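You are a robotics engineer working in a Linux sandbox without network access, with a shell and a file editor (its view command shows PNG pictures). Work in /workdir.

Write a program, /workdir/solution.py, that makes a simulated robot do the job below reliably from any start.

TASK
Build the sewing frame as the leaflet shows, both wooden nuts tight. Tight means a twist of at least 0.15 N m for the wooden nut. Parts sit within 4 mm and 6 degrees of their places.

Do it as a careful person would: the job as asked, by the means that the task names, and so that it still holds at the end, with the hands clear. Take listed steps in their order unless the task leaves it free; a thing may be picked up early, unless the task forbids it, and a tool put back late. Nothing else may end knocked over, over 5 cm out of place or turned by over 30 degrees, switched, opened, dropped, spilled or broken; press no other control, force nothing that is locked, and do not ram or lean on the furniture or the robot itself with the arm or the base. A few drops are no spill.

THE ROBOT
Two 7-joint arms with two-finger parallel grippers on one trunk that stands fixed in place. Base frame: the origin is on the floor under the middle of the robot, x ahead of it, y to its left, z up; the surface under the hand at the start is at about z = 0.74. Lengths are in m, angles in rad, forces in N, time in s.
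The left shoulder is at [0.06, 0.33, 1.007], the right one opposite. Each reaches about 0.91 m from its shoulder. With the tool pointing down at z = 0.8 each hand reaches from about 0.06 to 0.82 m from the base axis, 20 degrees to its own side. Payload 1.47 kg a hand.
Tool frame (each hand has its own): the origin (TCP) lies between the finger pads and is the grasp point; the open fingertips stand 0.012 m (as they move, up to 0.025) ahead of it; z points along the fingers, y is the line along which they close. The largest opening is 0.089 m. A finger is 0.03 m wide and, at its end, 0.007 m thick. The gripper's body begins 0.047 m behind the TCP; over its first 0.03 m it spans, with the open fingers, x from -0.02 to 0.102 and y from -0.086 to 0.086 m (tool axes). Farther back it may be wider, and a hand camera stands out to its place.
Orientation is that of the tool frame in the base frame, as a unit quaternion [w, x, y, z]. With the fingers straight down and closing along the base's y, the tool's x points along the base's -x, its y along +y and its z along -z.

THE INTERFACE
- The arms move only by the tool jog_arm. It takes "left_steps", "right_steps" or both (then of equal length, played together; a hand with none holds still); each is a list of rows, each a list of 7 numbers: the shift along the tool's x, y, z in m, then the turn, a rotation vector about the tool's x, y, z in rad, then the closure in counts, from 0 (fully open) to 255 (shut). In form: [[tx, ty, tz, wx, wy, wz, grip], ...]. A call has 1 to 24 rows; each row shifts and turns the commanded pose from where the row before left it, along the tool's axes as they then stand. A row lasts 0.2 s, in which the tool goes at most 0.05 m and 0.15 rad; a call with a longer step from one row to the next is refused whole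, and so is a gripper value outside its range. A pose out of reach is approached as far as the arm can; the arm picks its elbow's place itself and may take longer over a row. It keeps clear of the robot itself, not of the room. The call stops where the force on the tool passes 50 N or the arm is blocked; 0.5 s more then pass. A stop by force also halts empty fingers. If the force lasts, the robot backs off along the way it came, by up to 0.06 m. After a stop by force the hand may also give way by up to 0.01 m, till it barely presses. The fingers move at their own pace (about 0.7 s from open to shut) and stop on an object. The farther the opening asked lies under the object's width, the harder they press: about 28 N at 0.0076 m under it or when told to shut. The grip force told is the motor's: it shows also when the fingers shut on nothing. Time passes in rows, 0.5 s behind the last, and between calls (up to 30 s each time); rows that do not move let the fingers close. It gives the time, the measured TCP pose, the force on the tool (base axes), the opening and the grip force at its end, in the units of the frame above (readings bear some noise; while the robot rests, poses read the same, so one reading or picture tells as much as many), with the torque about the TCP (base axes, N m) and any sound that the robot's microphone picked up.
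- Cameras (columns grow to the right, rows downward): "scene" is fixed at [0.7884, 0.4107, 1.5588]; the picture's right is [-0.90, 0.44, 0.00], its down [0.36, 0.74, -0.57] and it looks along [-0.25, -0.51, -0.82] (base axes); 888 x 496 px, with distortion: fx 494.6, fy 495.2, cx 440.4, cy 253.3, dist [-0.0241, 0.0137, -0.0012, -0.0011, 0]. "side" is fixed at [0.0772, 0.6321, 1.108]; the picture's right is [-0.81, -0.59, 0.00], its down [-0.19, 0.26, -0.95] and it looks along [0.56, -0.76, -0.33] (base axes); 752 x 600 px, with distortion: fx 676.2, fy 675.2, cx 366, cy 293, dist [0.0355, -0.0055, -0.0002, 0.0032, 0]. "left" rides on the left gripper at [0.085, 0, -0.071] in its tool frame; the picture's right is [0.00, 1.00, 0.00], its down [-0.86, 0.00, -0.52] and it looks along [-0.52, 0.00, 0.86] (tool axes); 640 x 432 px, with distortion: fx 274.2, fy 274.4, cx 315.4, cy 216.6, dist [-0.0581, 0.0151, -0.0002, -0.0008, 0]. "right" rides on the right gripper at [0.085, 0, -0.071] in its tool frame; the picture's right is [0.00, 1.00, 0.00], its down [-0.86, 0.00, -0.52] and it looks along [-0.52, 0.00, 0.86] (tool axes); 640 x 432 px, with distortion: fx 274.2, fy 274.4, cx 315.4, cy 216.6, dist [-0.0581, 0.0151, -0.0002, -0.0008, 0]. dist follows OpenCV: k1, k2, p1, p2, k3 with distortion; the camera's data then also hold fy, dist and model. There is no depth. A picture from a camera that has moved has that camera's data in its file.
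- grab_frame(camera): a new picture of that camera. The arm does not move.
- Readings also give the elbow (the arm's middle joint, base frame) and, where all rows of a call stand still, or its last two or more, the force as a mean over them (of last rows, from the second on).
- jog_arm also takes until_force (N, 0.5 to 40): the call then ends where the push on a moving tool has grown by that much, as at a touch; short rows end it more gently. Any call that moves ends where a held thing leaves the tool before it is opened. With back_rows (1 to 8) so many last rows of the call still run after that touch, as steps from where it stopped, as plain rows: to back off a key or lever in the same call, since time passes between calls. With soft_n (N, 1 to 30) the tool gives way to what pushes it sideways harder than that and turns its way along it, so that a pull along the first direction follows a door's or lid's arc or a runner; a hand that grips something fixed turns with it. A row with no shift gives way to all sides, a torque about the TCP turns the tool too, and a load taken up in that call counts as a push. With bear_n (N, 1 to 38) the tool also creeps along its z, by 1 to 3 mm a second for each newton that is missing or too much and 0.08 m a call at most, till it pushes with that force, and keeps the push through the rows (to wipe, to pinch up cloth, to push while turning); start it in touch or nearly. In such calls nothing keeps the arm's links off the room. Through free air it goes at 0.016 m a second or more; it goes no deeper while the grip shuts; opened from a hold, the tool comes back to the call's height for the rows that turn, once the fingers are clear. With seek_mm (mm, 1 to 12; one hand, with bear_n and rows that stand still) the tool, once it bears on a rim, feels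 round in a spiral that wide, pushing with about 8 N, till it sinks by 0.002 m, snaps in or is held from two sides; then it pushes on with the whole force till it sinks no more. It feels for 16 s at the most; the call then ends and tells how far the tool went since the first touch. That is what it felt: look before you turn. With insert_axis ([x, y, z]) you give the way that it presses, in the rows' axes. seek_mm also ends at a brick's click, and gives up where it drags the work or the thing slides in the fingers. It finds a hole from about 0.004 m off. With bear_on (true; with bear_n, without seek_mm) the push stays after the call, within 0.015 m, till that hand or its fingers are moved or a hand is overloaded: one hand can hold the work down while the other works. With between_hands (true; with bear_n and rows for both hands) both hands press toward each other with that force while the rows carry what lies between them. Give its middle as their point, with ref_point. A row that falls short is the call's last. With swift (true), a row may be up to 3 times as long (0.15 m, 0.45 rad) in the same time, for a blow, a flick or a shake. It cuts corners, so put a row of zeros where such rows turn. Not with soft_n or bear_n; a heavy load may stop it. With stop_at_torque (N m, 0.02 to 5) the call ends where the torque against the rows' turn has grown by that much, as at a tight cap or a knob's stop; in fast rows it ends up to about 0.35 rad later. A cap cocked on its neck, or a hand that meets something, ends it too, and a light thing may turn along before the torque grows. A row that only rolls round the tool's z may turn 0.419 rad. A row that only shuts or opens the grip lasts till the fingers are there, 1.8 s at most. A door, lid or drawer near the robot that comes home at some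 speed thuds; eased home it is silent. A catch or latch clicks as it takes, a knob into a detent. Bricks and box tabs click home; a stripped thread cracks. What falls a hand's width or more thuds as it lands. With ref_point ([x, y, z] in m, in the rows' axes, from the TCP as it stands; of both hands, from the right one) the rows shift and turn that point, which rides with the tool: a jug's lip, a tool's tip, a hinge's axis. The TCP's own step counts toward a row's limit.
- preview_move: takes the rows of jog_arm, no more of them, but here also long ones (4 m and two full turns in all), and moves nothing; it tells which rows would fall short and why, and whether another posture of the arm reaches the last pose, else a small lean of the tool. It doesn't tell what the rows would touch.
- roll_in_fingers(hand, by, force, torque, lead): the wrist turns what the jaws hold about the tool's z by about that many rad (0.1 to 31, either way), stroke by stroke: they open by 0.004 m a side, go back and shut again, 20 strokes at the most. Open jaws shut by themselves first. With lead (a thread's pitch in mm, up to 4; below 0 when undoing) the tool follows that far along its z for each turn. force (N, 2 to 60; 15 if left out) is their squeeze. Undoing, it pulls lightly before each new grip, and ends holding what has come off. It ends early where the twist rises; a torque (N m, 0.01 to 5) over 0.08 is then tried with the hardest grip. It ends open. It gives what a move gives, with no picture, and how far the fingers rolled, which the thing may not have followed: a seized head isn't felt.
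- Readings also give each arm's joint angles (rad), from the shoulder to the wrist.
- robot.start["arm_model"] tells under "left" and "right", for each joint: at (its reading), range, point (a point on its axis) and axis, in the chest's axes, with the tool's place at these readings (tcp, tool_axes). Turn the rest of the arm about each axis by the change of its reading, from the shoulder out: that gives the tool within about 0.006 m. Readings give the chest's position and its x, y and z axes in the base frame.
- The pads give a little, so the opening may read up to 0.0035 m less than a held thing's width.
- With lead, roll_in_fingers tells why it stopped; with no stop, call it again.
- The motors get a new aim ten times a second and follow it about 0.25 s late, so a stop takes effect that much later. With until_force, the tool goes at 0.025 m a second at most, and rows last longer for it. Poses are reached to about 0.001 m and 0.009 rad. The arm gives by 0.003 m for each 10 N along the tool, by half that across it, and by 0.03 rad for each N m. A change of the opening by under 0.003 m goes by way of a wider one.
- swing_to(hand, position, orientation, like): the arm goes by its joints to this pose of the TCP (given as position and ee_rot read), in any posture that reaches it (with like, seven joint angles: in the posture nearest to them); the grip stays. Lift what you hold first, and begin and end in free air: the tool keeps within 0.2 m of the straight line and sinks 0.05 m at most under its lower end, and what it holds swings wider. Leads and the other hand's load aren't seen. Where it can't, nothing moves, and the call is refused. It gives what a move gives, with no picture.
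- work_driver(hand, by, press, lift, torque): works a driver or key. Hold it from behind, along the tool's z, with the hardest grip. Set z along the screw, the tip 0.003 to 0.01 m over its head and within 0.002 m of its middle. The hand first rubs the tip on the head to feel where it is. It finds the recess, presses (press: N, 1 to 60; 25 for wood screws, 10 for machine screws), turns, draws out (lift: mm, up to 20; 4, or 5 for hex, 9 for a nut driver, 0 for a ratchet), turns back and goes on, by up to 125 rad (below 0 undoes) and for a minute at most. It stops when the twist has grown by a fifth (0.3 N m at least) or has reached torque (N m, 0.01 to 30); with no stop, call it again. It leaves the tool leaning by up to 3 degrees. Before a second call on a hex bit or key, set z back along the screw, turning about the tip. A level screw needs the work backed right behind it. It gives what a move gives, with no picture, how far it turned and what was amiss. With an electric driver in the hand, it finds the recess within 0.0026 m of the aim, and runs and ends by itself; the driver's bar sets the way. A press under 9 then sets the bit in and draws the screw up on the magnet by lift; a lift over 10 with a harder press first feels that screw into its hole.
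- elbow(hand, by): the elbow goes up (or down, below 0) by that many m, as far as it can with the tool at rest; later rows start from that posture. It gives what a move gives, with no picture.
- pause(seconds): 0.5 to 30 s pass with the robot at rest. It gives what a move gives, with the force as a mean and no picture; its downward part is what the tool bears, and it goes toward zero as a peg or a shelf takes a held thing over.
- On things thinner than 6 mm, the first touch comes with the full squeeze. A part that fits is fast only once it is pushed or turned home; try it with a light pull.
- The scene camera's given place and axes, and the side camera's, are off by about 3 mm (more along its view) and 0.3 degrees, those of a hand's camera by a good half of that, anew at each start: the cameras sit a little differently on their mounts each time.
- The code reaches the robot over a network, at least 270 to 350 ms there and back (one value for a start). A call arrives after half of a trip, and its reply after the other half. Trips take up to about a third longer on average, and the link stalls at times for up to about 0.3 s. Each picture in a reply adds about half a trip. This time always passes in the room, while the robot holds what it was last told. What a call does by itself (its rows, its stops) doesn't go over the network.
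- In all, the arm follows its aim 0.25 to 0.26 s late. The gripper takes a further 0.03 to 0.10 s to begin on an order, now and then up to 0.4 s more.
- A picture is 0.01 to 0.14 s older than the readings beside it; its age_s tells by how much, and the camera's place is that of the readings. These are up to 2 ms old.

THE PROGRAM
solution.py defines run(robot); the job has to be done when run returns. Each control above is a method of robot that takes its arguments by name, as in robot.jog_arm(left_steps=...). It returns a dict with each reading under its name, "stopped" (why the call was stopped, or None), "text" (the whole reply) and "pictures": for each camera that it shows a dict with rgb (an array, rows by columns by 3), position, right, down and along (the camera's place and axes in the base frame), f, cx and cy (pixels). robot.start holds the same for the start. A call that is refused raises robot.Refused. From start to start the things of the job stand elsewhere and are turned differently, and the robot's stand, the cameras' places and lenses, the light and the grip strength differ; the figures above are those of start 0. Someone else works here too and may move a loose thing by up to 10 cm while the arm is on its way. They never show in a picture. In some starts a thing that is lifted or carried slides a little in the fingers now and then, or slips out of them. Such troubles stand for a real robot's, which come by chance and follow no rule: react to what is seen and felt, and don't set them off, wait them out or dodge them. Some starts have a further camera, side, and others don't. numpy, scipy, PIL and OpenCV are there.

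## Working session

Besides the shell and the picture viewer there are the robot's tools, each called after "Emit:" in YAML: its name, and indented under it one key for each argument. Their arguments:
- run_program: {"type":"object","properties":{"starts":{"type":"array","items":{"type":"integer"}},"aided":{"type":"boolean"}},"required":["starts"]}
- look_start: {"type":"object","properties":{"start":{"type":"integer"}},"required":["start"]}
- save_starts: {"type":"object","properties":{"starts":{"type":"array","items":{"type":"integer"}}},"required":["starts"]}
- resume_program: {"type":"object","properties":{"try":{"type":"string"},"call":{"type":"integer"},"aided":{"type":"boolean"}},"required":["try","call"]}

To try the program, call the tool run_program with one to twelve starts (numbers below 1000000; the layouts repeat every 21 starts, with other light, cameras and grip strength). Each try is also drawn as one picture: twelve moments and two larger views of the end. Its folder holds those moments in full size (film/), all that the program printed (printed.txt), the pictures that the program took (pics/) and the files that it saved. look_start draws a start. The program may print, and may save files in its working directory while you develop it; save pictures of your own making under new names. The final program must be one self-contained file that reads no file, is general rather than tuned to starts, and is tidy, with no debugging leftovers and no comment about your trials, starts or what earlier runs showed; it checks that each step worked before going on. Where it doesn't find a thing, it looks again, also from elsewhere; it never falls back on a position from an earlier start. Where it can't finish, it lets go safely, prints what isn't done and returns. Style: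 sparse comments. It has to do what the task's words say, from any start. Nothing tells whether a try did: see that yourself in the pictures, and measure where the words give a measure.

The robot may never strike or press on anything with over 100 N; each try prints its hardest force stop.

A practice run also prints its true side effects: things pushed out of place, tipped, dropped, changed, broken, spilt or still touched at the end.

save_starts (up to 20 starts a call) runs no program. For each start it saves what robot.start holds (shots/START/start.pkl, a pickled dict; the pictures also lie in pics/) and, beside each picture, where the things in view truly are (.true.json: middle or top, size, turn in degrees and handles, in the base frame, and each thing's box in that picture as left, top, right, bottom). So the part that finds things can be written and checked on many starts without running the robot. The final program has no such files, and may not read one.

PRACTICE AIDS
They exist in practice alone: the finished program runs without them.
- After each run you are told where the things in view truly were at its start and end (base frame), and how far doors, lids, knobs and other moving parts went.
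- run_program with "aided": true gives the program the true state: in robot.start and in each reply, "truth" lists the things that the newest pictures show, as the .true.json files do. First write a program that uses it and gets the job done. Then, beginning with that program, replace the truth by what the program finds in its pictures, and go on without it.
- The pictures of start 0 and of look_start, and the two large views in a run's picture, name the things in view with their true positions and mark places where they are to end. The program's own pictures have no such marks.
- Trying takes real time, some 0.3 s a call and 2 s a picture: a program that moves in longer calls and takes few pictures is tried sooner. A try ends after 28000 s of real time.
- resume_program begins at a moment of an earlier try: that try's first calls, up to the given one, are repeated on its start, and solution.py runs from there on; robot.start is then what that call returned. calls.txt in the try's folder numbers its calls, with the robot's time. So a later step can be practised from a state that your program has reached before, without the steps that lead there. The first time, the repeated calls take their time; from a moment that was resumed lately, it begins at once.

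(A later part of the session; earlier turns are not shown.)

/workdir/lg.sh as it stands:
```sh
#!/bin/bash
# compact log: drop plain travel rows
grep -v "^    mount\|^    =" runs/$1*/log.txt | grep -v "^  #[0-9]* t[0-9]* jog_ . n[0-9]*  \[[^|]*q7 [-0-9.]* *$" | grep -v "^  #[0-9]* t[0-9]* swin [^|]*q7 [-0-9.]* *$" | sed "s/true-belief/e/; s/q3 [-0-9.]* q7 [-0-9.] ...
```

```bash
cd /workdir; cat src/e_grip.py src/f_hand.py
```

```text
# ---------------------------------------------------------------- choosing grips

RISE = 0.05
SLIDE = 0.012
LEANS = np.radians([0, 10, -10, 20, -20, 30, -30, 40, -40])
PAD_SPOTS = sorted(itertools.product(range(-10, 11, 2), range(2, 20)), key=lambda s: 0.5 * abs(s[0]) - s[1])
AROUND = np.arange(24) * np.pi / 12
SPARE = 0.014
NUT_WIDTH, PITCH = 0.039, 0.00175
OPENINGS = (SPARE, 0), (0.008, 1.5), (0.005, 4)

# base, seats: what it goes on and where (mm); depth: how far it goes in; turns: its like turns;
# pinch, floor: height of the grip and the fingertips' lowest; sides: (camera's yaw, width, cost); lean: the most.
Recipe = namedtuple("Recipe", "base seats depth turns pinch floor sides lean")
RECIPES = {
    "strip": Recipe("bed", [(*GATE_SLOT, 18)], 12, AROUND[::12], 18, 13.5, [(a, 14, 0) for a in AROUND[::12]], 0.6),
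    "key": Recipe("bed", [(*p, 14) for p in KEY_SLOTS], 16, AROUND[::12], 30, 20,
                  [(a, 5, 0) for a in AROUND[::12]] + [(a, 26, 0.5) for a in AROUND[6::12]], 0.8),
    "upright": Recipe("bed", [(*p, 8) for p in SOCKETS], 22, AROUND[::6], 160, 144, [(a, 11, 0) for a in AROUND], 0.6),
    "crossbar": Recipe("bed", [(0, -22, 150)], 36, AROUND[::12], 9, 2, [(a, 30, 0) for a in AROUND[::12]], 0.6),
    "nut": Recipe("crossbar", [(*p, 16) for p in STUD_HOLES], 18, AROUND, 8, 2.5,
                  [(a + np.pi / 8, 39, 0) for a in AROUND[::3]], 0.4),
    "peg": Recipe("crossbar", [(*p, -10) for p in PEG_HOLES], 26, AROUND, 35, 28.5, [(a, 16, 0) for a in AROUND], 0.8),
}
Grip = namedtuple("Grip", "T width spare cost")
Plan = namedtuple("Plan", "cost hand part grip seat")


def fitting_grips(part, most):
    """Tool poses, in the part's frame, that pinch it with the fingertips clear of what it goes into."""
    recipe, up = RECIPES[part.kind], part.T[2, :3]
    ground = (part.shape.corners @ up).min() + 1.5 * MM
    spots = np.array([(x, 0, z) for x, z in PAD_SPOTS]) * MM
    for (yaw, width, cost), lean in itertools.product(recipe.sides, LEANS):
        R = tool_axes(yaw, lean)
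        if part.lying or abs(lean) > most or abs(R[:, 1] @ up) > 0.45 or R[:, 2] @ up > -0.5:
            continue
        tips = Z * recipe.pinch * MM + spots @ R.T
        corners = tips + np.array([-15 * MM, 15 * MM])[:, None, None] * R[:, 0]
        clear = (corners[..., 2].min(0) >= recipe.floor * MM) & ((corners @ up).min(0) >= ground)
        if clear.any():
            T = pose(tips[clear.argmax()] - fingertip(width * MM) * R[:, 2], R)
            yield Grip(T, width * MM, SPARE, cost + (lean / 0.5) ** 2 + 8 * (part.kind == "nut" and lean != 0))


def level_frame(part, up):
    """Axes in the part's frame: x along it as it lies, z as nearly up as its faces allow."""
    if part.kind in ("peg", "upright") and up[2] < STANDING:
        x, z = Z, unit(up * [1, 1, 0])
    else:
        k = np.abs(up).argmax()
        z = np.eye(3)[k] * np.sign(up[k])
        x = np.eye(3)[(part.shape.size * (z == 0)).argmax()]
    return pose(part.shape.middle, np.c_[x, np.cross(z, x), z])


def lifting_grips(part):
    """Grips from above that lift a part as it lies, whether or not it could be fitted that way."""
    frame = level_frame(part, part.T[2, :3])
    points, up = carry(inverse(frame), part.shape.edges[:, :3]), (part.T @ frame)[2, :3]
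    span = np.ptp(points[:, 0]) * (0.8 if part.shape.size.max() > 0.1 else 1)
    places = [(0, x * span) for x in (0, -0.15, 0.15, -0.3, 0.3, -0.38, 0.38, -0.47, 0.47)] + [(np.pi / 2, 0)]
    for (yaw, along), back, lean in itertools.product(places, (0, np.pi), LEANS[:7]):
        R = tool_axes(yaw + back, lean)
        between = points[np.abs((points - X * along) @ tool_axes(yaw)[:, 0]) < 0.014]
        width, top, bottom = round(np.ptp(between @ R[:, 1]), 3), between[:, 2].max(), between[:, 2].min()
        ground = (points @ up).min() + 1.5 * MM + 0.015 * abs(R[:, 0] @ up) + (width / 2 + 0.012) * abs(R[:, 1] @ up)
        lowest = max(bottom, top - 0.024, (ground - along * up[0]) / up[2])
        round_body = part.kind in ("peg", "upright") and part.lying
        for height in np.arange(lowest, top - (0.6 * width if round_body else 2.5 * MM), 0.006)[:3 * int(width < 0.05)]:
            T = frame @ pose(np.array([along, 0, height]) - fingertip(width) * R[:, 2], R)
            yield Grip(T, width, SPARE, 12 * (1 + R[:, 2] @ up) + (along / 0.05) ** 2 + 2 * yaw + 300 * (height - lowest))


def first_grips(part):
    return lifting_grips(part) if part.lying or part.kind in LONG else fitting_grips(part, 1)


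def crest(part):
    """The middle of a part's highest stretch."""
    corners = carry(part.T, part.shape.corners)
    return corners[corners[:, 2] > corners[:, 2].max() - 3 * MM - 0.02 * part.shape.size.max()].mean(0)


def pressing_poses(arm, part):
    """Poses in which the shut fingertips bear on a part: with their face if it is round, else with an edge."""
    top, tips, poses = crest(part), oblong(30, 14, fingertip(0) / MM), []
    radius = part.shape.size.min() / 2
    aside = 0.55 * radius * unit(np.cross(part.T[:3, part.shape.size.argmax()], Z))
    for turn, lean, roll in itertools.product(np.arange(-2, 2.1, 0.33), *[np.arange(-0.75, 0.8, 0.25)] * 2):
        R = tool_axes(arm.bearing(top) + turn, lean, roll)
        ends = tips @ R.T
        if part.kind in ROUND:
            poses.append(pose(top - radius * (Z + R[:, 2]) - ends.mean(0), R))
        else:
            poses += [pose(top + k * aside - ends[ends[:, 2] < ends[:, 2].min() + MM].mean(0), R) for k in (-1, 0, 1)]
    return np.array(poses)


def partners(first, grips):
    """The grips with which a second hand can take a part over. Crosswise pads set it straight both ways."""
    found, a = [], hand_balls(first.width + SPARE)
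    for grip in grips:
        b = hand_balls(grip.width + SPARE)
        distances = np.linalg.norm(carry(first.T, a[:, :3])[:, None] - carry(grip.T, b[:, :3]), axis=-1)
        if (distances - a[:, 3:] - b[:, 3]).min() > 4 * MM and abs(first.T[:3, 2] @ grip.T[:3, 2]) < 0.55:
            found.append(grip._replace(cost=grip.cost + first.cost + 3 * abs(first.T[:3, 1] @ grip.T[:3, 1])))
    return sorted(found, key=lambda grip: grip.cost)


def stance_cost(arm, poses, gap, blocks, margin=2 * MM):
    """Cost of going straight down to each pose from above; 100 or more where that can't be done."""
    stack = np.array([poses] * 3)
    stack[:, :, 2, 3] += np.array([0, RISE / 2, RISE])[:, None]
    strain, room = arm.judge(stack.reshape(-1, 4, 4), hand_balls(gap), blocks)
    strain, room = strain.reshape(3, -1).max(0), room.reshape(3, len(poses), -1).min(0)
    tops = np.array([T[2, 3] + np.abs(T[2, :3]) @ half for T, half in blocks])
    beside = tops > (poses[:, 2, 3] + fingertip(gap) * poses[:, 2, 2] - 0.015 * np.abs(poses[:, 2, 0]))[:, None]
    crowding = (4 * np.exp(-np.maximum(room, 0) / 0.009) * beside).sum(1)
    return strain + crowding + 100 * (room < np.where(beside, margin, margin / 4)).any(1)


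def usable(hand, part, grips, blocks, whim):
    """The grips that the hand can reach, the cheapest first. With whim, a retry differs and may fit tighter."""
    rated, margin = [], 2 * MM / (1 + whim * CHANCE.random())
    for width, (spare, extra) in itertools.product({g.width for g in grips}, OPENINGS):
        alike = [g for g in grips if g.width == width]
        costs = stance_cost(hand.arm, np.array([part.T @ g.T for g in alike]), width + spare, blocks, margin)
        costs += extra + whim * (CHANCE.random(len(alike)) + CHANCE.random())
        rated += [g._replace(spare=spare, cost=g.cost + cost) for g, cost in zip(alike, costs) if cost < 50]
    return sorted(rated, key=lambda grip: grip.cost)


def plan_move(hand, part, grips, goals, blocks):
    """The best way for one hand to take a part to any of the goals, with one of the usable grips."""
    best, tried = None, set()
    for grip in grips:
        if best and grip.cost >= best.cost:
            break
        poses = goals @ grip.T
        sort = grip.width, min(map(tuple, poses.reshape(-1, 16).round(2)))
        if sort not in tried:
            tried.add(sort)
            swing = np.abs(hand.arm.ways(poses)[:, 5] - hand.arm.ways((part.T @ grip.T)[None])[0, 5])
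            total = grip.cost + stance_cost(hand.arm, poses, grip.width + SPARE, blocks) + 0.1 * swing
            total += np.linalg.norm(goals[:, :3, 3] - part.T[:3, 3], axis=1)
            if total.min() < (best.cost if best else 50):
                best = Plan(total.min(), hand, part, grip, goals[total.argmin()])
    return best


def likes(kind, seat):
    """The poses in which a part sits equally well."""
    return np.array([seat @ level(0, 0, 0, turn) for turn in RECIPES[kind].turns])


def cheapest(plans):
    return min(filter(None, plans), key=lambda plan: plan.cost, default=None)


# ---------------------------------------------------------------- driving a hand

class Trouble(Exception):
    """A step went wrong; the job looks again and retries."""


MISHAPS = Trouble, ArithmeticError, LookupError, ValueError


class Hand:
    FULL_GAP = 0.089
    PADS = Z * 0.016

    def __init__(self, robot, name):
        self.robot, self.name = robot, name
        self.side = 1 if name == "left" else -1
        self.arm = Arm(name, robot.start)
        self.home = pose((0.33, self.side * 0.32, 1.11), tool_axes(0))
        self.mount = np.eye(4)
        self.closure, self.load, self.held, self.width, self.outing = 0, None, None, 0, 0
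        self.read(robot.start)
        self.aim = self.T
        self.first_view = self.view(robot.start)
        self.camera = inverse(self.T) @ self.first_view.given
        self.blocks_at_home = self.arm.blocks(self.arm.joints(self.home[None])[0][0], self.home, self.FULL_GAP)

    def read(self, reply):
        w, x, y, z = reply[f"{self.name}_ee_rot"]
        self.T = pose(reply[f"{self.name}_position"], Rotation.from_quat([x, y, z, w]).as_matrix())
        self.gap = reply[f"{self.name}_gripper_width"]
        self.force = np.array(reply[f"{self.name}_force"])
        self.joints = np.array(reply[f"{self.name}_joint angles"])
        self.stopped, self.text = reply.get("stopped"), reply.get("text", "")
        if self.load:
            self.load.T = self.T @ self.held

    def send(self, control, **arguments):
        try:
            self.read(getattr(self.robot, control)(**arguments))
        except self.robot.Refused as refusal:
            raise Trouble(f"{control} was refused ({refusal})") from None

    def view(self, reply):
        return View(reply["pictures"][self.name], self.mount, self.fingers())

    def picture(self):
        view = self.view(self.robot.grab_frame(camera=self.name))
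        self.T = view.given @ inverse(self.camera)
        if self.load:
            self.load.T = self.T @ self.held
        return view

    def follow(self, poses, **options):
        """Plays one row for each pose. False if the hand was stopped on the way or fell short."""
        for first in range(0, len(poses), 24):
            rows, start = [], self.aim
            for T in poses[first:first + 24]:
                step, self.aim = inverse(self.aim) @ T, T
                rows.append([*step[:3, 3].tolist(), *rotvec(step[:3, :3]).tolist(), self.closure])
            self.send("jog_arm", **{f"{self.name}_steps": rows}, **options)
            short = np.linalg.norm(self.T[:3, 3] - self.aim[:3, 3]) > 0.015
            self.reckon(unit(self.aim[:3, 3] - start[:3, 3]) * ("until_force" in options))
            if self.load and self.gap < self.width - 3 * MM:
                raise Trouble(f"the {self.load.kind} slipped out")
            if self.stopped or short:
                return False
        return True

    def reckon(self, line):
        """Rows add to the commanded pose, which a stop leaves somewhere on the line of the rows."""
        if self.stopped:
            self.aim = shifted(self.aim, line * (line @ (self.T[:3, 3] - self.aim[:3, 3])))
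        error = np.r_[self.T[:3, 3] - self.aim[:3, 3], 0.15 * rotvec(self.T[:3, :3] @ self.aim[:3, :3].T)]
        if np.linalg.norm(error) > 5 * MM + 0.3 * MM * np.linalg.norm(self.force):
            self.aim = self.T

    def glide(self, *goals, pace=0.02, **options):
        poses = [self.aim]
        for goal in goals:
            a = poses[-1]
            twist = np.r_[goal[:3, 3] - a[:3, 3], rotvec(goal[:3, :3] @ a[:3, :3].T)]
            n = 1 + int(max(np.linalg.norm(twist[:3]) / pace, np.linalg.norm(twist[3:]) / 0.12))
            poses += [twisted(a, twist * (k + 1) / n, a[:3, 3]) for k in range(n)]
        return self.follow(poses[1:], **options)

    def want_gap(self, gap):
        self.closure = int(round(255 * np.clip(1 - gap / self.FULL_GAP, 0, 1)))

    def set_gap(self, gap):
        self.want_gap(gap)
        self.follow([self.aim])

    def swing(self, T):
        """Goes by the joints, into the posture that the paths are planned for."""
        x, y, z, w = Rotation.from_matrix(T[:3, :3]).as_quat().tolist()
        like = self.arm.joints(T[None])[0][0].tolist()
        self.send("swing_to", hand=self.name, position=T[:3, 3].tolist(), orientation=[w, x, y, z], like=like)
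        self.aim = T
        self.reckon(np.zeros(3))

    def roll(self, by, torque):
        """Turns a nut along its thread. True once the twist has reached that torque."""
        self.send("roll_in_fingers", hand=self.name, by=by, torque=torque, lead=np.copysign(2.0, by).item())
        self.aim = self.T
        self.want_gap(self.gap)
        if self.gap < 0.03:
            raise Trouble("the fingers lost the nut")
        return "rose to the torque" in self.text

    def crank(self, foot, height, by, torque):
        """Like roll, for a hand that has to lean: strokes about the axis of a nut at some height over its foot."""
        stance, stroke = shifted(self.aim, -Z * height), np.copysign(np.pi / 4, by)

        def turned():
            return wrap(yaw_of(self.T) - yaw_of(stance))

        def arc(end, pace, **options):
            angles = np.linspace(turned(), end, 2 + int(abs(end - turned()) / pace))[1:]
            return self.follow([twisted(stance, np.r_[Z * height, Z * a], foot) for a in angles], **options)

        start, end, stops = 0.0, -stroke / 2, 0
        for _ in range(round(by / stroke) + 1):
            self.set_gap(NUT_WIDTH + SPARE)
            self.aim = self.T
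            arc(start, 0.13)
            self.set_gap(0)
            if self.gap < 0.03:
                raise Trouble("the fingers lost the nut")
            arc(end, 0.066 if height > 0.004 else 0.033, stop_at_torque=0.85 * torque)
            stops = (stops + 1) * ("torque grew" in self.text)
            if stops == 2:
                break
            start, end = (turned(), turned() - stroke / 3) if stops else (stroke / 2, -stroke / 2)
            height = max(height - PITCH * stroke / (2 * np.pi), 0.5 * MM)
        self.release()
        self.aim = self.T
        arc(0.0, 0.13)
        return stops == 2

    def lower(self, depth, force, pace=0.0015):
        """Straight down until the push has grown by that force. True at a touch."""
        return not self.glide(shifted(self.aim, -Z * depth), pace=pace, until_force=force)

    def press(self):
        """Bears down gently and gives way to the sides, so that a chamfer can guide the load."""
        self.follow([self.aim] * 8, bear_n=8, soft_n=1, insert_axis=(-self.aim[2, :3]).tolist())
        self.aim = self.T
        if self.force[2] > 2:
            self.lower(0.005, 1)  # the stop sets the commanded pose back to the measured one

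    def slide(self, depth, shift):
        """Comes down on a thing, draws it along by friction and lifts off."""
        if self.lower(depth, 3, 0.003):
            self.glide(shifted(self.aim, shift), pace=0.007, bear_n=4, insert_axis=(-self.aim[2, :3]).tolist())
            self.aim = self.T
        self.rise(RISE)

    def rise(self, height):
        self.glide(shifted(self.aim, Z * height), pace=0.012)

    def grasp(self, part, grip):
        """Shuts the fingers, which draw the part into their middle and in line with their pads."""
        self.set_gap(0)
        if abs(self.gap - grip.width) > 3 * MM:
            raise Trouble(f"the fingers missed the {part.kind}")
        held = inverse(self.T) @ part.T
        centre = carry(held @ grip.T, self.PADS)
        self.held = twisted(held, np.r_[-centre[1] * Y, np.cross(held[:3, :3] @ grip.T[:3, 1], Y)], centre)
        self.load, self.width, part.T = part, self.gap, self.T @ self.held

    def release(self):
        self.load = None
        self.set_gap(self.gap + SPARE)

    def fingers(self):
        return Part("fingers", self.T, finger_shape(self.gap))

    def balls(self):
        if not self.load:
            return hand_balls(max(self.gap, self.FULL_GAP * (1 - self.closure / 255)))
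        slid = shifted(self.held, -SLIDE * self.T[2, :3])
        return np.vstack([hand_balls(self.gap), part_balls(self.load, self.held), part_balls(self.load, slid)])

    def blocks(self):
        """The room that the arm takes, and with a load also the room that it needs to lower it."""
        blocks = self.arm.blocks(self.joints, self.T, self.gap)
        return blocks + [(shifted(T, -Z * 0.06), half) for T, half in blocks[-3:] if self.load]

    @property
    def parked(self):
        return np.linalg.norm(self.T[:3, 3] - self.home[:3, 3]) < 0.02
```

```bash
cd /workdir; ls runs | tail -14; ./lg.sh 026_start73 170 | tail -70
```

```text
025_start35
025_start36
026_start63
026_start64
026_start65
026_start67
026_start68
026_start69
026_start70
026_start71
026_start73
026_start75
026_start79
026_start83
< study upright e [-0.6 -0.1 -0.2] yaw -3.0 tilt 89/89.4 0.67
< drag upright e [-0.6 -0.1 -0.2] yaw -3.0 tilt 89/89.4 True
< free upright e [-0.6 -0.1 -0.2] yaw -3.0 tilt 89/89.4 True
> search ['upright'] 
< search  
> clear_ahead  
< clear_ahead  False
> study upright[790.6 330.1 755.2] 
  #598 pic104 left
  #602 pic105 left
  #607 pic106 left
    fit 0.62 l0.70 v3 moved [0.0 0.0 0.0] [ 0. -0. -0.] upright e [-0.7 -0.2 -0.3] yaw -3.0 tilt 89/89.5
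    fit 0.54 l0.70 v3 moved [0.0 -0.0 -0.1] [ 0. -0.  0.] upright e [-0.7 -0.2 -0.2] yaw -3.0 tilt 89/89.4
< study upright e [-0.7 -0.2 -0.3] yaw -3.0 tilt 89/89.5 0.70
> free upright[790.7 330.2 755.3] 
> relay upright[790.7 330.2 755.3] 
< relay upright e [-0.7 -0.2 -0.3] yaw -3.0 tilt 89/89.5 False
> drag upright[790.7 330.2 755.3] 
  #611 t1389 l n16  3} [781.5 324.2 788.9] F[0.4, -0.3, 1.6] w0.0   15 : touch
  #612 t1390 l n3 {'bear_n': 4, 'insert_axis': [-9.17664108722482e-17, -0.24740395925354405, 0.9689124217108948]} [761.4 324.3 786.6] F[-0.9, 0.6, 1.7] w0.0  
> study upright[770.7 329.7 755.3] 
  #619 pic107 left
  #624 pic108 left
  #629 pic109 left
    fit 0.09 l0.09 v3 moved [-0.1 -0.4 0.0] [ 0.   0.  -0.1] upright e [-21.0 -5.9 -4.7] yaw -1.0 tilt 89/90.3
    fit 0.06 l0.08 v3 moved [-0.0 0.0 0.6] [0.5 0.  0.8] upright e [-21.0 -6.4 -5.3] yaw -2.4 tilt 89/89.8
    fit 0.55 l0.73 v3 moved [-0.0 -0.0 0.0] [0. 0. 0.] upright e [-0.1 -0.4 -0.5] yaw -0.5 tilt 89/89.6
< study upright e [-0.1 -0.4 -0.5] yaw -0.5 tilt 89/89.6 0.73
< drag upright e [-0.1 -0.4 -0.5] yaw -0.5 tilt 89/89.6 True
< free upright e [-0.1 -0.4 -0.5] yaw -0.5 tilt 89/89.6 True
> search ['upright'] 
< search  
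> clear_ahead  
< clear_ahead  False
> study upright[748.1 330.4 755.5] 
  #633 pic110 left
  #637 pic111 left
  #642 pic112 left
    fit 0.54 l0.71 v3 moved [0.0 0.0 0.0] [-0. -0.  0.] upright e [-0.5 -0.0 -0.3] yaw -0.0 tilt 89/89.3
    fit 0.49 l0.71 v3 moved [0.0 -0.1 -0.0] [ 0. -0.  0.] upright e [-0.6 0.1 -0.3] yaw -0.0 tilt 89/89.3
< study upright e [-0.5 -0.0 -0.3] yaw -0.0 tilt 89/89.3 0.71
> take upright[748.5 330.0 755.3] left cost 5.7 lean 80 w 30+8
  #645 pic113 left
    fit 0.68 l0.82 v1 moved [0.2 0.5 0.0] [0.  0.  0.1] upright e [-0.7 -0.6 -0.3] yaw -0.2 tilt 89/89.3
  #647 t1467 l n13  5} [748.1 392.0 770.4] F[-1.0, -0.4, 0.9] w38.3  
< take upright e [-0.4 -0.6 -1.4] yaw -1.0 tilt 89/89.3 
> hand_over upright[748.4 330.6 804.4] right cost 6.3 lean 10 w 11+14
  #652 t1477 elbo l n0 {'by': 0.2} [661.6 270.7 909.6] F[-0.6, 0.1, 0.0] w29.8  
  #654 t1481 elbo l n0 {'by': 0.2} [614.5 204.2 958.9] F[0.8, -0.4, -0.7] w29.8  
  #656 t1485 elbo l n0 {'by': 0.2} [575.8 149.9 999.5] F[-0.2, -0.3, -1.5] w29.8  
  #661 pic114 left
    held upright e [0.4 -0.9 -2.6] yaw -15.3 tilt 33/33.5
  #662 pic115 right
    fit 0.73 l0.80 v2 moved [-0.6 -0.2 -1.8] [-0.8  0.4 -0.1] upright e [1.0 -0.7 -0.9] yaw -15.0 tilt 33/32.7
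    fit 0.74 l0.79 v2 moved [-0.7 -0.2 -1.8] [-0.8  0.4 -0.1] upright e [1.1 -0.6 -0.9] yaw -15.0 tilt 33/32.7
  #664 t1500 r n12  4} [561.7 120.0 1026.6] F[-0.9, -0.9, 0.3] w24.9   8 : touch
< TROUBLE hand_over the hands didn't meet well upright e [1.0 1.3 -1.9] yaw -15.0 tilt 33/32.7
> let_go upright[593.0 163.7 939.9] 
> set_down upright[593.5 166.2 977.3] 
  #674 pic116 left
    held upright e [0.0 -1.0 -0.7] yaw -1.2 tilt 89/89.5
  #679 pic117 right
    fit 0.70 l0.60 v2 moved [0.2 0.1 -0.4] [-0.3  0.3  0. ] upright e [-0.1 -1.0 -1.3] yaw -1.7 tilt 89/89.1
    fit 0.70 l0.60 v2 moved [0.1 0.1 -0.4] [-0.3  0.3  0. ] upright e [-0.1 -1.0 -1.3] yaw -1.7 tilt 89/89.1
    fit 0.70 l0.61 v2 moved [0.1 0.1 -0.4] [-0.3  0.3  0. ] upright e [-0.1 -1.0 -1.3] yaw -1.7 tilt 89/89.1
  #681 t1532 l n24  3} [514.8 76.0 770.1] F[0.8, -0.6, 0.0] w29.8   14 : touch
< set_down upright e [0.8 -1.8 0.2] yaw -1.6 tilt 89/90.0 
< let_go upright e [0.8 -1.8 0.2] yaw -1.6 tilt 89/90.0 
VERDICT BAD worst 412.0 [('upright', 134, 0), ('upright', 285, 0), ('crossbar', 174, 0), ('nut', 225, 0), ('nut', 412, 0), ('peg', 216, 0), ('peg', 233, 0), ('peg', 237, 
cpu 234.507715 pics 117
```

```bash
cd /workdir; ./lg.sh 026_start73 130 | grep "^> \(take\|drag\|relay\|hand_over\|free\|resurvey\|put\|set_down\)\|TROUBLE\|DROP\|^< \(drag\|relay\)" | awk 'NR<50'; cat t16.py t23.py t24.py; cat x_drop.py
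```

```text
DROPS {0, 10, 4}
> take strip[548.4 -27.7 751.0] left cost 1.5 lean 10 w 14+14
> put strip[547.5 -27.5 800.5] left cost 1.5 lean 10 w 14+14
DROP strip [603.3 -25.0 803.5]
< TROUBLE put the strip was dropped on purpose strip e [4.5 -1.5 -49.5] yaw -3.2 tilt 0/0.2
> resurvey  
> take strip[551.4 -28.0 752.0] left cost 2.4 lean 0 w 14+14
> put strip[551.5 -29.1 801.9] left cost 2.4 lean 0 w 14+14
> take key[705.1 -230.9 777.0] right cost 2.1 lean 10 w 26+14
> put key[705.7 -232.5 825.8] right cost 2.1 lean 10 w 26+14
> take key[617.4 -228.9 777.0] right cost 2.5 lean 10 w 26+14
> put key[617.2 -230.4 826.4] right cost 2.5 lean 10 w 26+14
> take key[661.2 -230.5 777.0] right cost 2.7 lean 10 w 5+14
> put key[660.6 -228.1 826.7] right cost 2.7 lean 10 w 5+14
> take upright[839.0 207.8 828.0] left cost 2.1 lean 30 w 11+14
> put upright[839.7 209.1 877.7] left cost 2.1 lean 30 w 11+14
DROP upright [787.8 197.6 893.0]
< TROUBLE put the upright was dropped on purpose upright e [-29.7 -90.1 -49.7] yaw 40.7 tilt 0/0.1
> resurvey  
> free upright[810.4 314.8 755.5] 
> relay upright[810.4 314.8 755.5] 
< relay upright e [-0.4 0.2 -0.5] yaw 0.9 tilt 89/89.5 False
> drag upright[810.4 314.8 755.5] 
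< drag upright e [-0.5 -0.2 0.0] yaw -0.6 tilt 89/89.0 True
> free upright[815.6 316.9 754.7] 
> relay upright[815.6 316.9 754.7] 
< relay upright e [-0.6 0.1 0.3] yaw -0.7 tilt 89/88.9 False
> drag upright[815.6 316.9 754.7] 
< drag upright e [-0.5 0.1 -0.9] yaw 0.2 tilt 90/89.5 True
> free upright[805.7 326.9 754.7] 
> relay upright[805.7 326.9 754.7] 
< relay upright e [-0.7 0.1 -0.7] yaw 0.2 tilt 90/89.5 False
> drag upright[805.7 326.9 754.7] 
< drag upright e [0.3 -0.1 -2.4] yaw 0.7 tilt 90/90.8 True
> free upright[805.4 327.0 754.9] 
> relay upright[805.4 327.0 754.9] 
< relay upright e [-0.4 -0.0 -0.9] yaw 0.2 tilt 90/89.7 False
> drag upright[805.4 327.0 754.9] 
< drag upright e [-0.9 0.1 -0.1] yaw -7.8 tilt 89/88.9 True
> free upright[807.7 327.1 755.1] 
> relay upright[807.7 327.1 755.1] 
< relay upright e [-0.7 -0.1 -0.1] yaw -4.8 tilt 89/89.3 False
> drag upright[807.7 327.1 755.1] 
< drag upright e [-0.9 -0.4 -0.4] yaw -0.5 tilt 90/89.0 True
> free upright[805.6 328.3 754.6] 
> relay upright[805.6 328.3 754.6] 
< relay upright e [-0.6 -0.3 -0.6] yaw -0.0 tilt 90/89.3 False
> drag upright[805.6 328.3 754.6] 
< drag upright e [-0.3 -0.4 -1.1] yaw 0.1 tilt 90/89.4 True
from dev import *
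import time
class R_: pass
def job_from(run,e):
    r=Run(run); rb=R_(); rb.start=pickle.load(open(r.d+'/start.pkl','rb')); rb.start['pictures']={}
    for h in HANDS:
        j=json.load(open(f'{r.d}/pics/000_{h}.json')) if os.path.exists(f'{r.d}/pics/000_{h}.json') else json.load(open(f'start0/pics/000_{h}.json'))
        j['rgb']=np.zeros((432,640,3)); rb.start['pictures'][h]=j
    J=Job(rb); e=e(r); J.parts=r.parts(e); J.surveyed=True; J.keep_above=TABLE; J.side_wall=e['side_wall']
    s=[x for x in r.ev if x['tag']=='survey'][0]; J.ground=np.array([p.middle[:2] for p in r.parts(s) if p.kind!='leaflet'])
    for p in J.parts: p.merit=1
    for h in J.hands:
        H=e['hands'][h.name]; h.camera=H['camera']; h.T=h.aim=h.home; h.joints=h.arm.joints(h.home[None])[0][0]
    return J,r
def show(p): return None if p is None else '%s c%.1f w%.0f+%.0f'%(p.hand.name,p.cost,p.grip.width*1e3,p.grip.spare*1e3)
if __name__=='__main__':
    J,r=job_from('019_start3',lambda r:[e for e in r.ev if e['tag']=='take!'][0])
    t=time.time(); print(show(J.plans(J.one('crossbar'),J.seats('crossbar').values())[0]),time.time()-t)
    for run in('019_start3','019_start4','019_start8'):
      for kind in('strip','upright','key','peg'):
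        J,r=job_from(run,lambda r:[e for e in r.ev if e['tag']=='survey'][0])
        if kind=='peg': c=J.one('crossbar'); c.T=J.seats('crossbar')[1]; c.seat=1
        part=J.one(kind); part.T=resting(kind,True,TABLE); spots=J.free_spots(part,part.T[2,:3]); seat=J.seats(kind)[1]; out=[]; t=time.time()
        for T in spots[::5]:
            part.T=T; lift,plan=J.plan_hand_over(part,seat)
            if lift:
                g=lift.hand; g.gap=lift.grip.width; g.held=inverse(lift.grip.T); g.load=part; g.T=part.T@lift.grip.T
                try: M=J.meeting(g,plan.grip); out.append(show(plan)+' M%.2f'%M[2,3])
                except Trouble as e: out.append(str(e))
                g.load=None; g.T=g.home
            else: out.append(show(J.plans(part,[seat])[0]))
        print(run,kind,len(spots),out,'%.1fs'%(time.time()-t))
from t16 import *
import sys
def stub(J):
    J.take=lambda plan:print('   TAKE',plan.part.kind,(plan.part.middle*1e3).round(),show(plan)); J.set_down=lambda h,T:print('   SET',(T[:3,3]*1e3).round())
    def drag(target,hindering):
        flat = [p for p in [target] + hindering if p.kind in LONG or p.lying and p.kind != "nut"]
        ways = [way for part in flat for way in J.drags(part, target)]
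        if ways:
            c,p,h,T,s=min(ways,key=lambda w:w[0]); print('   DRAG',p.kind,round(c,1),h.name,(s*1e3).round(),T[:3,2].round(2))
        return bool(ways)
    J.drag=drag
if __name__=='__main__':
  for run in('025_start31','025_start33'):
    J,r=job_from(run,lambda r:[e for e in r.ev if e['tag'].startswith('clear_ahead')][0] if run[-1]=='1' else [e for e in r.ev if e['tag']=='inspect'][3]); stub(J); t=time.time(); print(run,J.clear_ahead(),time.time()-t)
  for run,kind in(('025_start24','strip'),('025_start28','peg'),('023_start22','peg'),('023_start23','strip')):
    J,r=job_from(run,lambda r:[e for e in r.ev if e['tag']=='relay!'][1]); stub(J); t=time.time(); p=J.loose(kind)[0]; print(run,p.middle,J.free(p),time.time()-t)
  J,r=job_from('025_start22',lambda r:r.ev[-1]); J.parts=[p for p in J.parts if p.seat or p.kind!='peg']; stub(J)
  p=Part('peg',level(.606,-.217,0,np.radians(-12))@resting('peg',True,TABLE)); J.parts.append(p); print('22',J.ease(p),J.free(p))
from t23 import *
def cases():
    for run,kind in(('025_start24','strip'),('025_start28','peg')):
        J,r=job_from(run,lambda r:[e for e in r.ev if e['tag']=='relay!'][1]); stub(J); yield run,J,J.loose(kind)[0]
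        if kind=='strip': yield run,J,J.one('crossbar')
    J,r=job_from('025_start22',lambda r:r.ev[-1]); J.parts=[p for p in J.parts if p.seat or p.kind!='peg']; stub(J)
    p=Part('peg',level(.606,-.217,0,np.radians(-12))@resting('peg',True,TABLE)); J.parts.append(p); yield '22',J,p
def top(J,f):
    im=np.full((330,400,3),255,np.uint8); c=J.one('bed').middle
    for p in sorted(J.parts,key=lambda p:p.middle[2]):
        if p.kind=='leaflet': continue
        q=(carry(p.T,p.shape.corners)-c)[:,:2]*600
        cv2.polylines(im,[cv2.convexHull(np.int32(np.c_[200-q[:,1],150-q[:,0]]))],True,(0,0,255) if p is f else (0,0,0),1)
    return im
if __name__=='__main__':
  L=[]
  for run,J,p in cases():
    B=inverse(J.one('bed').T); print(run,p.kind,(carry(B,p.middle)*1e3).round(),(B@p.T)[:3,2].round(2),[(round(a*1e3),(B[:3,:3]@s*1e3).round()[:2].tolist()) for a,s in J.ways_out(p)])
    L.append(top(J,p))
  cv2.imwrite('v/a.png',tile([L[0],L[2],L[3]],3))

# forced drops
_D={'takes':0,'plan':None,'arm':False,'rng':None}
_take=Job.take
def _take2(self,plan):
    if _D['rng'] is None:
        _D['rng']=np.random.default_rng(int(1e5*np.abs(self.hands[0].first_view.given).sum()))
        _D['plan']=set(_D['rng'].choice(12,DROP_COUNT,replace=False).tolist()) if DROP_AT is None else set(DROP_AT)
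        if DROP_KEYS and not any(np.abs(np.subtract(k,self.hands[0].robot.start['left_position'])).max()<3e-4 for k in DROP_KEYS): _D['plan']=set()
        _p('DROPS',_D['plan'])
    _take(self,plan)
    n=sum(1 for p in self.parts if p.seat)
    if n in _D['plan']: _D['plan'].remove(n); _D['arm']=True
Job.take=_take2
_follow=Hand.follow
def _follow2(self,poses,**o):
    if _D['arm'] and self.load:
        _D['arm']=False; part=self.load; k=int(_D['rng'].uniform(0,0.9)**1.5*len(poses)); self.load=None
        self.want_gap(self.gap+0.012); wide=self.closure; self.closure=255
        if k>20: _follow(self,poses[:k-20]); poses=poses[k-20:]; k=20
        rows=[]
        for i,T in enumerate(poses[:k+2]):
            step,self.aim=inverse(self.aim)@T,T
            rows.append([*step[:3,3].tolist(),*rotvec(step[:3,:3]).tolist(),255 if i<k else wide])
        self.send('jog_arm',**{self.name+'_steps':rows}); self.closure=255; _follow(self,[self.aim]); self.load=part
        _p('DROP',part.kind,_mm((self.T@self.held)[:3,3]))
        raise Trouble(f'the {part.kind} was dropped on purpose')
    return _follow(self,poses,**o)
Hand.follow=_follow2
```

```bash
cd /workdir; ./lg.sh 026_start73 220 | grep -A2 "^> drag" | grep -v "^--" | awk 'NR<=15'; ./lg.sh 026_start73 130 | grep "^> drag" | awk '{printf "%s %s %s; ", $3,$4,$5}' | sed 's/upright//g'; ls runs/026_start73*; ls runs/026_start73*/film
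```

```text
> drag upright[810.4 314.8 755.5] 
  #270 t520 l n16  3} [801.2 319.7 787.8] F[-0.3, 0.4, 0.7] w0.0   16 : touch
  #271 t522 l n6 {'bear_n': 4, 'insert_axis': [-0.24740395925354408, 3.134372174568845e-17, 0.9689124217108948]} [765.8 338.9 779.3] F[-0.3, -0.3, 0.0] w0.0  
> drag upright[815.6 316.9 754.7] 
  #304 t607 l n16  3} [806.5 319.6 789.2] F[0.2, 0.6, -1.5] w0.0   15 : touch
  #305 t609 l n7 {'bear_n': 4, 'insert_axis': [-0.24740395925354447, -2.958336423339845e-17, 0.9689124217108944]} [766.2 342.1 781.4] F[-0.7, 0.3, 0.9] w0.0  
> drag upright[805.7 326.9 754.7] 
  #339 t701 l n16  3} [796.0 322.2 788.2] F[0.0, 0.1, 1.5] w0.0   15 : touch
  #340 t703 l n5 {'bear_n': 4, 'insert_axis': [-0.2474039592535432, 3.0820434976032387e-17, 0.9689124217108951]} [765.9 328.8 781.1] F[-0.5, -0.6, 0.3] w0.0  
> drag upright[805.4 327.0 754.9] 
  #373 t787 l n16  3} [795.2 318.9 787.8] F[0.4, -0.1, 1.8] w0.0   16 : touch
  #374 t788 l n5 {'bear_n': 4, 'insert_axis': [-0.24740395925354405, -5.329319127169387e-17, 0.9689124217108948]} [765.7 326.2 781.3] F[-0.4, -0.8, 0.5] w0.0  
> drag upright[807.7 327.1 755.1] 
  #407 t875 l n16  3} [798.7 318.8 788.9] F[-0.1, 0.6, 0.3] w0.0   16 : touch
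  #408 t877 l n5 {'bear_n': 4, 'insert_axis': [-0.24740395925354405, -2.071749426877451e-17, 0.9689124217108948]} [771.9 333.4 783.1] F[-0.5, 0.6, -0.1] w0.0  
[810.4 314.8 755.5]; [815.6 316.9 754.7]; [805.7 326.9 754.7]; [805.4 327.0 754.9]; [807.7 327.1 755.1]; [805.6 328.3 754.6]; [805.3 328.8 754.9]; [799.3 330.7 754.4]; [799.3 330.6 754.5]; [788.5 330.5 755.8]; [790.7 330.2 755.3]; calls.txt
film
film.png
log.txt
pics
printed.txt
solution.py
start.pkl
trace.pkl
00_0s.png
01_53s.png
02_108s.png
03_173s.png
04_245s.png
05_386s.png
06_541s.png
07_783s.png
08_923s.png
09_1141s.png
10_1334s.png
11_1554s.png
```

```bash
cd /workdir; cat src/d_arm.py
```

```text
# ---------------------------------------------------------------- arms, free room and paths

def way_poses(ways):
    """A way point is x, y, z, the tool's tilt about x and y, and the yaw toward its camera."""
    ways = np.reshape(ways, (-1, 6))
    T = np.tile(np.eye(4), (len(ways), 1, 1))
    T[:, :3, :3] = rotation(ways[:, 3:] * [1, 1, 0]) @ rotation(ways[:, 3:] * Z) @ np.diag([1.0, -1, -1])
    T[:, :3, 3] = ways[:, :3]
    return T


def hand_balls(gap):
    tip, half = fingertip(gap) / MM, gap / 2 / MM
    balls = [(90, 0, -78, 20), (62, 0, -100, 17), (-47, 0, -97, 27), (0, 0, -120, 47), (0, 0, -175, 48)]
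    for s in (-1, 1):
        balls += [(x, s * (half + 3.5), tip - z, 4.1) for x in (-11, 0, 11) for z in (4, 14, 26)]
        balls += [(x, s * (half + 9.7), tip - z, 5) for x in (-5, 5) for z in (14, 22)]
        balls += [(0, s * (half + 7), tip - 42, 16), (0, s * (half + 24), tip - 60, 18), (0, s * 22, -80, 33)]
    return np.array(balls) * MM


def part_balls(part, T):
    size = part.shape.size
    long = size.argmax()
    radius = np.linalg.norm(np.delete(size, long)) / 2
    span = max(size[long] / 2 - radius / 2, 0)
    along = np.linspace(-span, span, 2 + int(1.2 * span / radius))
    centres = carry(T, part.shape.middle + along[:, None] * np.eye(3)[long])
    return np.c_[centres, np.full(len(along), radius)]


def block_of(part):
    if part.kind == "leaflet":
        return part.T @ pose((0, 0.04, 0.105), rotation(X * 0.945)), np.array([0.22, 0.175, 0.06])
    return part.T @ pose(part.shape.middle), part.shape.size / 2


def block_between(low, high):
    return pose(np.add(low, high) / 2), np.subtract(high, low) / 2


def clearance(centres, radii, blocks):
    """Free room between each set of balls and each block."""
    points = np.ascontiguousarray(centres.reshape(-1, 3).T, np.float32)
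    room = np.empty((len(centres), len(blocks)))
    for k, (T, half) in enumerate(blocks):
        back = inverse(T).astype(np.float32)
        out = np.maximum(np.abs(back[:3, :3] @ points + back[:3, 3:]) - half[:, None].astype(np.float32), 0)
        room[:, k] = (np.sqrt((out * out).sum(0)).reshape(len(centres), -1) - radii).min(1)
    return room


class Arm:
    """Kinematics of an arm that keeps its elbow up, and the search for its paths."""
    LINKS = np.array([(1, 3, 0.0, 75), (1, 3, 0.25, 80), (1, 3, 0.5, 75), (1, 3, 1.0, 90), (3, 5, 0.3, 80),
                      (3, 5, 0.55, 70), (3, 5, 0.8, 60), (3, 5, 1.0, 65), (5, 6, 0.7, 60)])

    def __init__(self, name, start):
        model = start["arm_model"][name]
        chest = pose(start["chest position"], np.array(start["chest axes"]).T)
        self.rest, self.limits = np.array(model["at"]), np.array(model["range"])
        self.pivots = carry(chest, np.array(model["point"]))
        self.axes = unit(np.array(model["axis"]) @ chest[:3, :3].T)
        self.tool = chest @ pose(model["tcp"], np.array(model["tool_axes"]).T)
        self.shoulder = self.pivots[1]
        self.span = np.linalg.norm(self.pivots[[1, 5]] - self.pivots[3], axis=1).sum()

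    def chain(self, q):
        R, shift, pivots, axes = np.tile(np.eye(3), (len(q), 1, 1)), 0, [], []
        for i in range(7):
            pivots.append(R @ self.pivots[i] + shift)
            axes.append(R @ self.axes[i])
            R = R @ rotation((q[:, i] - self.rest[i])[:, None] * self.axes[i])
            shift = pivots[-1] - R @ self.pivots[i]
        return R @ self.tool[:3, 3] + shift, R @ self.tool[:3, :3], np.stack(pivots, 1), np.stack(axes, 1)

    def bearing(self, points):
        return np.arctan2(points[..., 1] - self.shoulder[1], points[..., 0] - self.shoulder[0])

    def ways(self, poses):
        z, x = poses[:, :3, 2], poses[:, :3, 0]
        tilt = unit(np.cross(z, Z)) * np.arccos(np.clip(-z[:, 2:], -1, 1))
        x = Rotation.from_rotvec(-tilt).apply(x)
        bearing = self.bearing(poses[:, :3, 3] - 0.2 * z)
        return np.c_[poses[:, :3, 3], tilt[:, :2], bearing + wrap(np.arctan2(x[:, 1], x[:, 0]) - bearing)]

    def joints(self, poses):
        bearing = self.bearing(poses[:, :3, 3] - 0.2 * poses[:, :3, 2])
        q = np.tile([0, 0.1, 0, 1.6, 0, 1.2, 0], (len(poses), 1))
        q[:, 0], q[:, 6] = bearing * self.axes[0, 2], self.ways(poses)[:, 5] - bearing
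        q[:, 6] *= -self.axes[6] @ self.tool[:3, 2]
        miss, busy = np.ones(len(q)), np.arange(len(q))
        for _ in range(14):
            tcp, R, pivots, axes = self.chain(q[busy])
            error = np.c_[poses[busy, :3, 3] - tcp, 0.3 * rotvec(poses[busy, :3, :3] @ R.transpose(0, 2, 1))]
            miss[busy] = np.linalg.norm(error, axis=1)
            J = np.concatenate([np.cross(axes, tcp[:, None] - pivots), 0.3 * axes], 2)
            J[:, 2] = 0
            step = (J @ np.linalg.solve(J.transpose(0, 2, 1) @ J + 1e-4 * np.eye(6), error[..., None]))[..., 0]
            q[busy] += step / np.maximum(1, 2 * np.abs(step).max(1, keepdims=True))
            busy = busy[miss[busy] > 2 * MM]
            if not len(busy):
                break
        return q, miss

    def link_balls(self, pivots):
        a, b = self.LINKS[:, :2].astype(int).T
        return pivots[:, a] + (pivots[:, b] - pivots[:, a]) * self.LINKS[:, 2:3], self.LINKS[:, 3] * MM

    def blocks(self, q, T, gap):
        """The arm and its hand as obstacles for the other arm."""
        centres, radii = self.link_balls(self.chain(q[None])[2])
        pieces = [block_between((-0.075, -0.06, -0.23), (0.11, 0.06, -0.05)),
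                  block_between((-0.02, -gap / 2 - 0.045, -0.07), (0.02, gap / 2 + 0.045, 0.026))]
        return ([block_between(c - 0.85 * r, c + 0.85 * r) for c, r in zip(centres[0], radii)]
                + [(T @ piece, half) for piece, half in pieces])

    def judge(self, poses, balls, blocks):
        """For each pose the joints' strain (100 or more where it can't be held) and the room to each block."""
        q, miss = self.joints(poses)
        pivots = self.chain(q)[2]
        wrist = pivots[:, 5] - self.shoulder
        reach, out = np.linalg.norm(wrist, axis=1), np.linalg.norm(wrist[:, :2], axis=1)
        slack = np.minimum(q - self.limits[:, 0], self.limits[:, 1] - q).min(1)
        used = np.stack([(reach - self.span + 0.05) / 0.044, (0.24 - reach) / 0.07, (0.16 - out) / 0.09,
                         (0.35 - slack) / 0.27, (np.abs(q[:, 6]) - 1.5) / 1.1, (0.55 - q[:, 5]) / 0.35,
                         (np.abs(q[:, 4]) - 0.9) / 0.6])
        excess = np.maximum(used.max(0) - 1, 0) + np.maximum(miss / (3 * MM) - 1, 0) / 10
        strain = (np.clip(used, 0, 1) ** 2).sum(0) + 100 * (excess > 0) + 100 * excess
        centres, radii = self.link_balls(pivots)
        hand = (poses[:, :3, :3] @ balls[:, :3].T).transpose(0, 2, 1) + poses[:, None, :3, 3]
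        return strain, clearance(np.concatenate([hand, centres], 1), np.r_[balls[:, 3], radii], blocks)

    def trace(self, paths, count):
        """Evenly spaced way points along each path of corners."""
        legs = np.diff(paths, axis=1)
        marks = np.cumsum(np.linalg.norm(legs * [1, 1, 1, 0.25, 0.25, 0.12], axis=-1) + 1e-6, 1)
        ways = [[np.interp(np.linspace(0, m[-1], count), np.r_[0, m], column) for column in path.T]
                for path, m in zip(paths, marks)]
        return np.transpose(ways, (0, 2, 1)), marks[:, -1]

    def price(self, paths, count, balls, blocks):
        ways, length = self.trace(paths, count)
        strain, room = self.judge(way_poses(ways), balls, blocks)
        strain, room = strain.reshape(-1, count), room.min(1).reshape(-1, count)
        gone = np.linspace(0, 1, count) * length[:, None]
        need = np.minimum(np.minimum(room[:, :1] + 0.2 * gone, room[:, -1:] + 0.2 * gone[:, ::-1]) - 1.5 * MM, 0.014)
        strain = np.where(gone < 0.08, np.minimum(strain, np.where(strain[:, :1] >= 100, 1, np.inf)), strain)
        faults = (room < need) * (1 + 30 * (need - room)) + (strain >= 100) * strain / 100
        discomfort = 6 * np.exp(-np.maximum(room, 0) / 0.018) + 0.7 * np.minimum(strain, 2)
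        return length * (1 + discomfort.mean(1)) + 10 * faults.any(1) + 20 * faults.mean(1), ways, room

    def path(self, start, goal, balls, blocks):
        """Poses, one for each row, from start to goal; None where no free path is found."""
        a, b = self.ways(np.array([start, goal]))
        top = max(a[2], b[2])
        paths = [[a, a + (b - a) * t + np.r_[0, 0, up * (top - a[2]) + h, 0, 0, 0],
                  b + (a - b) * t + np.r_[0, 0, up * (top - b[2]) + h, 0, 0, 0], b]
                 for t, up, h in [(0.3, 0, 0)] + [(t, 1, h) for t in (0, 0.2) for h in (0, 0.04, 0.09, 0.15, 0.22)]]
        paths, spread = np.array(paths), np.array([0.08, 0.08, 0.06, 0.25, 0.25, 0.3])
        count = 12 + int(np.linalg.norm(b[:3] - a[:3]) / 0.025) + int(abs(b[5] - a[5]) / 0.2)
        for attempt in range(12):
            prices = self.price(paths, count, balls, blocks)[0]
            best = paths[np.argsort(prices)[:5]]
            price, ways, room = self.price(best[:1], 4 * count, balls, blocks)
            length = self.trace(best[:1], 2)[1][0]
            if price[0] < 10 and (attempt > 2 or price[0] < 1.7 * length + 0.25):
                return self.rows(ways[0], room[0])
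            count += 6 * (prices.min() < 10 <= price[0])
            paths = np.repeat(best, 8, 0)
            noise = CHANCE.normal(size=(40, 2, 6)) + CHANCE.normal(size=(40, 1, 6))
            paths[:, 1:3] += noise * spread * CHANCE.choice([0.15, 0.4, 1.0], (40, 1, 1))
            paths[::8] = best
        return None

    @staticmethod
    def rows(ways, room):
        steps = np.diff(ways, axis=0)
        turn = np.linalg.norm(steps[:, 3:5], axis=1) + np.abs(steps[:, 5])
        shift = np.linalg.norm(steps[:, :3], axis=1)
        effort = np.maximum(np.maximum(shift / 0.04, turn / 0.13), (shift + 0.1 * turn) / np.maximum(room[1:], 0.015))
        marks = np.r_[0, np.cumsum(effort + 1e-6)]
        ends = np.linspace(0, marks[-1], int(marks[-1]) + 2)[1:]
        return way_poses(np.transpose([np.interp(ends, marks, column) for column in ways.T]))
```

```bash
cd /workdir; ./lg.sh 026_start64 200 | grep -A400 "^DROP peg" | grep -v "pic[0-9]* \(left\|right\)$" | grep -A14 "^> take peg" | head -64
```

```text
> take peg[608.5 -172.1 780.0] right cost 3.4 lean 90 w 8+14
    fit 0.63 l0.73 v1 moved [0.7 0.2 0.0] [ 0.  -0.   0.7] peg e [-0.2 -0.1 -2.0] yaw 0.5 tilt 90/91.8
  #693 t1395 r n13  5} [587.6 -173.2 799.7] F[0.1, 0.1, 0.7] w21.7  
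< take peg e [-0.8 -0.2 -2.3] yaw 0.2 tilt 90/91.8 
> set_down peg[609.8 -171.8 831.3] 
    held peg e [-0.9 0.8 -1.6] yaw -0.4 tilt 88/89.9
    fit 0.56 l0.70 v2 moved [0.2 0.6 -0.2] [-0.3 -0.3  0. ] peg e [-0.1 0.2 -1.4] yaw 0.3 tilt 88/89.5
    fit 0.54 l0.70 v2 moved [0.2 0.5 -0.4] [-1.1 -0.9  0. ] peg e [-0.1 0.2 -1.3] yaw 0.2 tilt 88/88.5
    fit 0.53 l0.69 v2 moved [0.2 0.5 -0.4] [-1.1 -1.   0. ] peg e [-0.1 0.2 -1.2] yaw -0.5 tilt 88/88.4
  #703 t1413 r n24  3} [437.5 -66.8 769.2] F[0.2, -0.1, 0.1] w7.6   14 : touch
< set_down peg e [-0.5 -0.9 0.0] yaw -0.5 tilt 90/90.0 
< relay peg e [-0.5 -0.9 0.0] yaw -0.5 tilt 90/90.0 True
< free peg e [-0.5 -0.9 0.0] yaw -0.5 tilt 90/90.0 True
< clear_ahead  True
> search ['upright'] 
```

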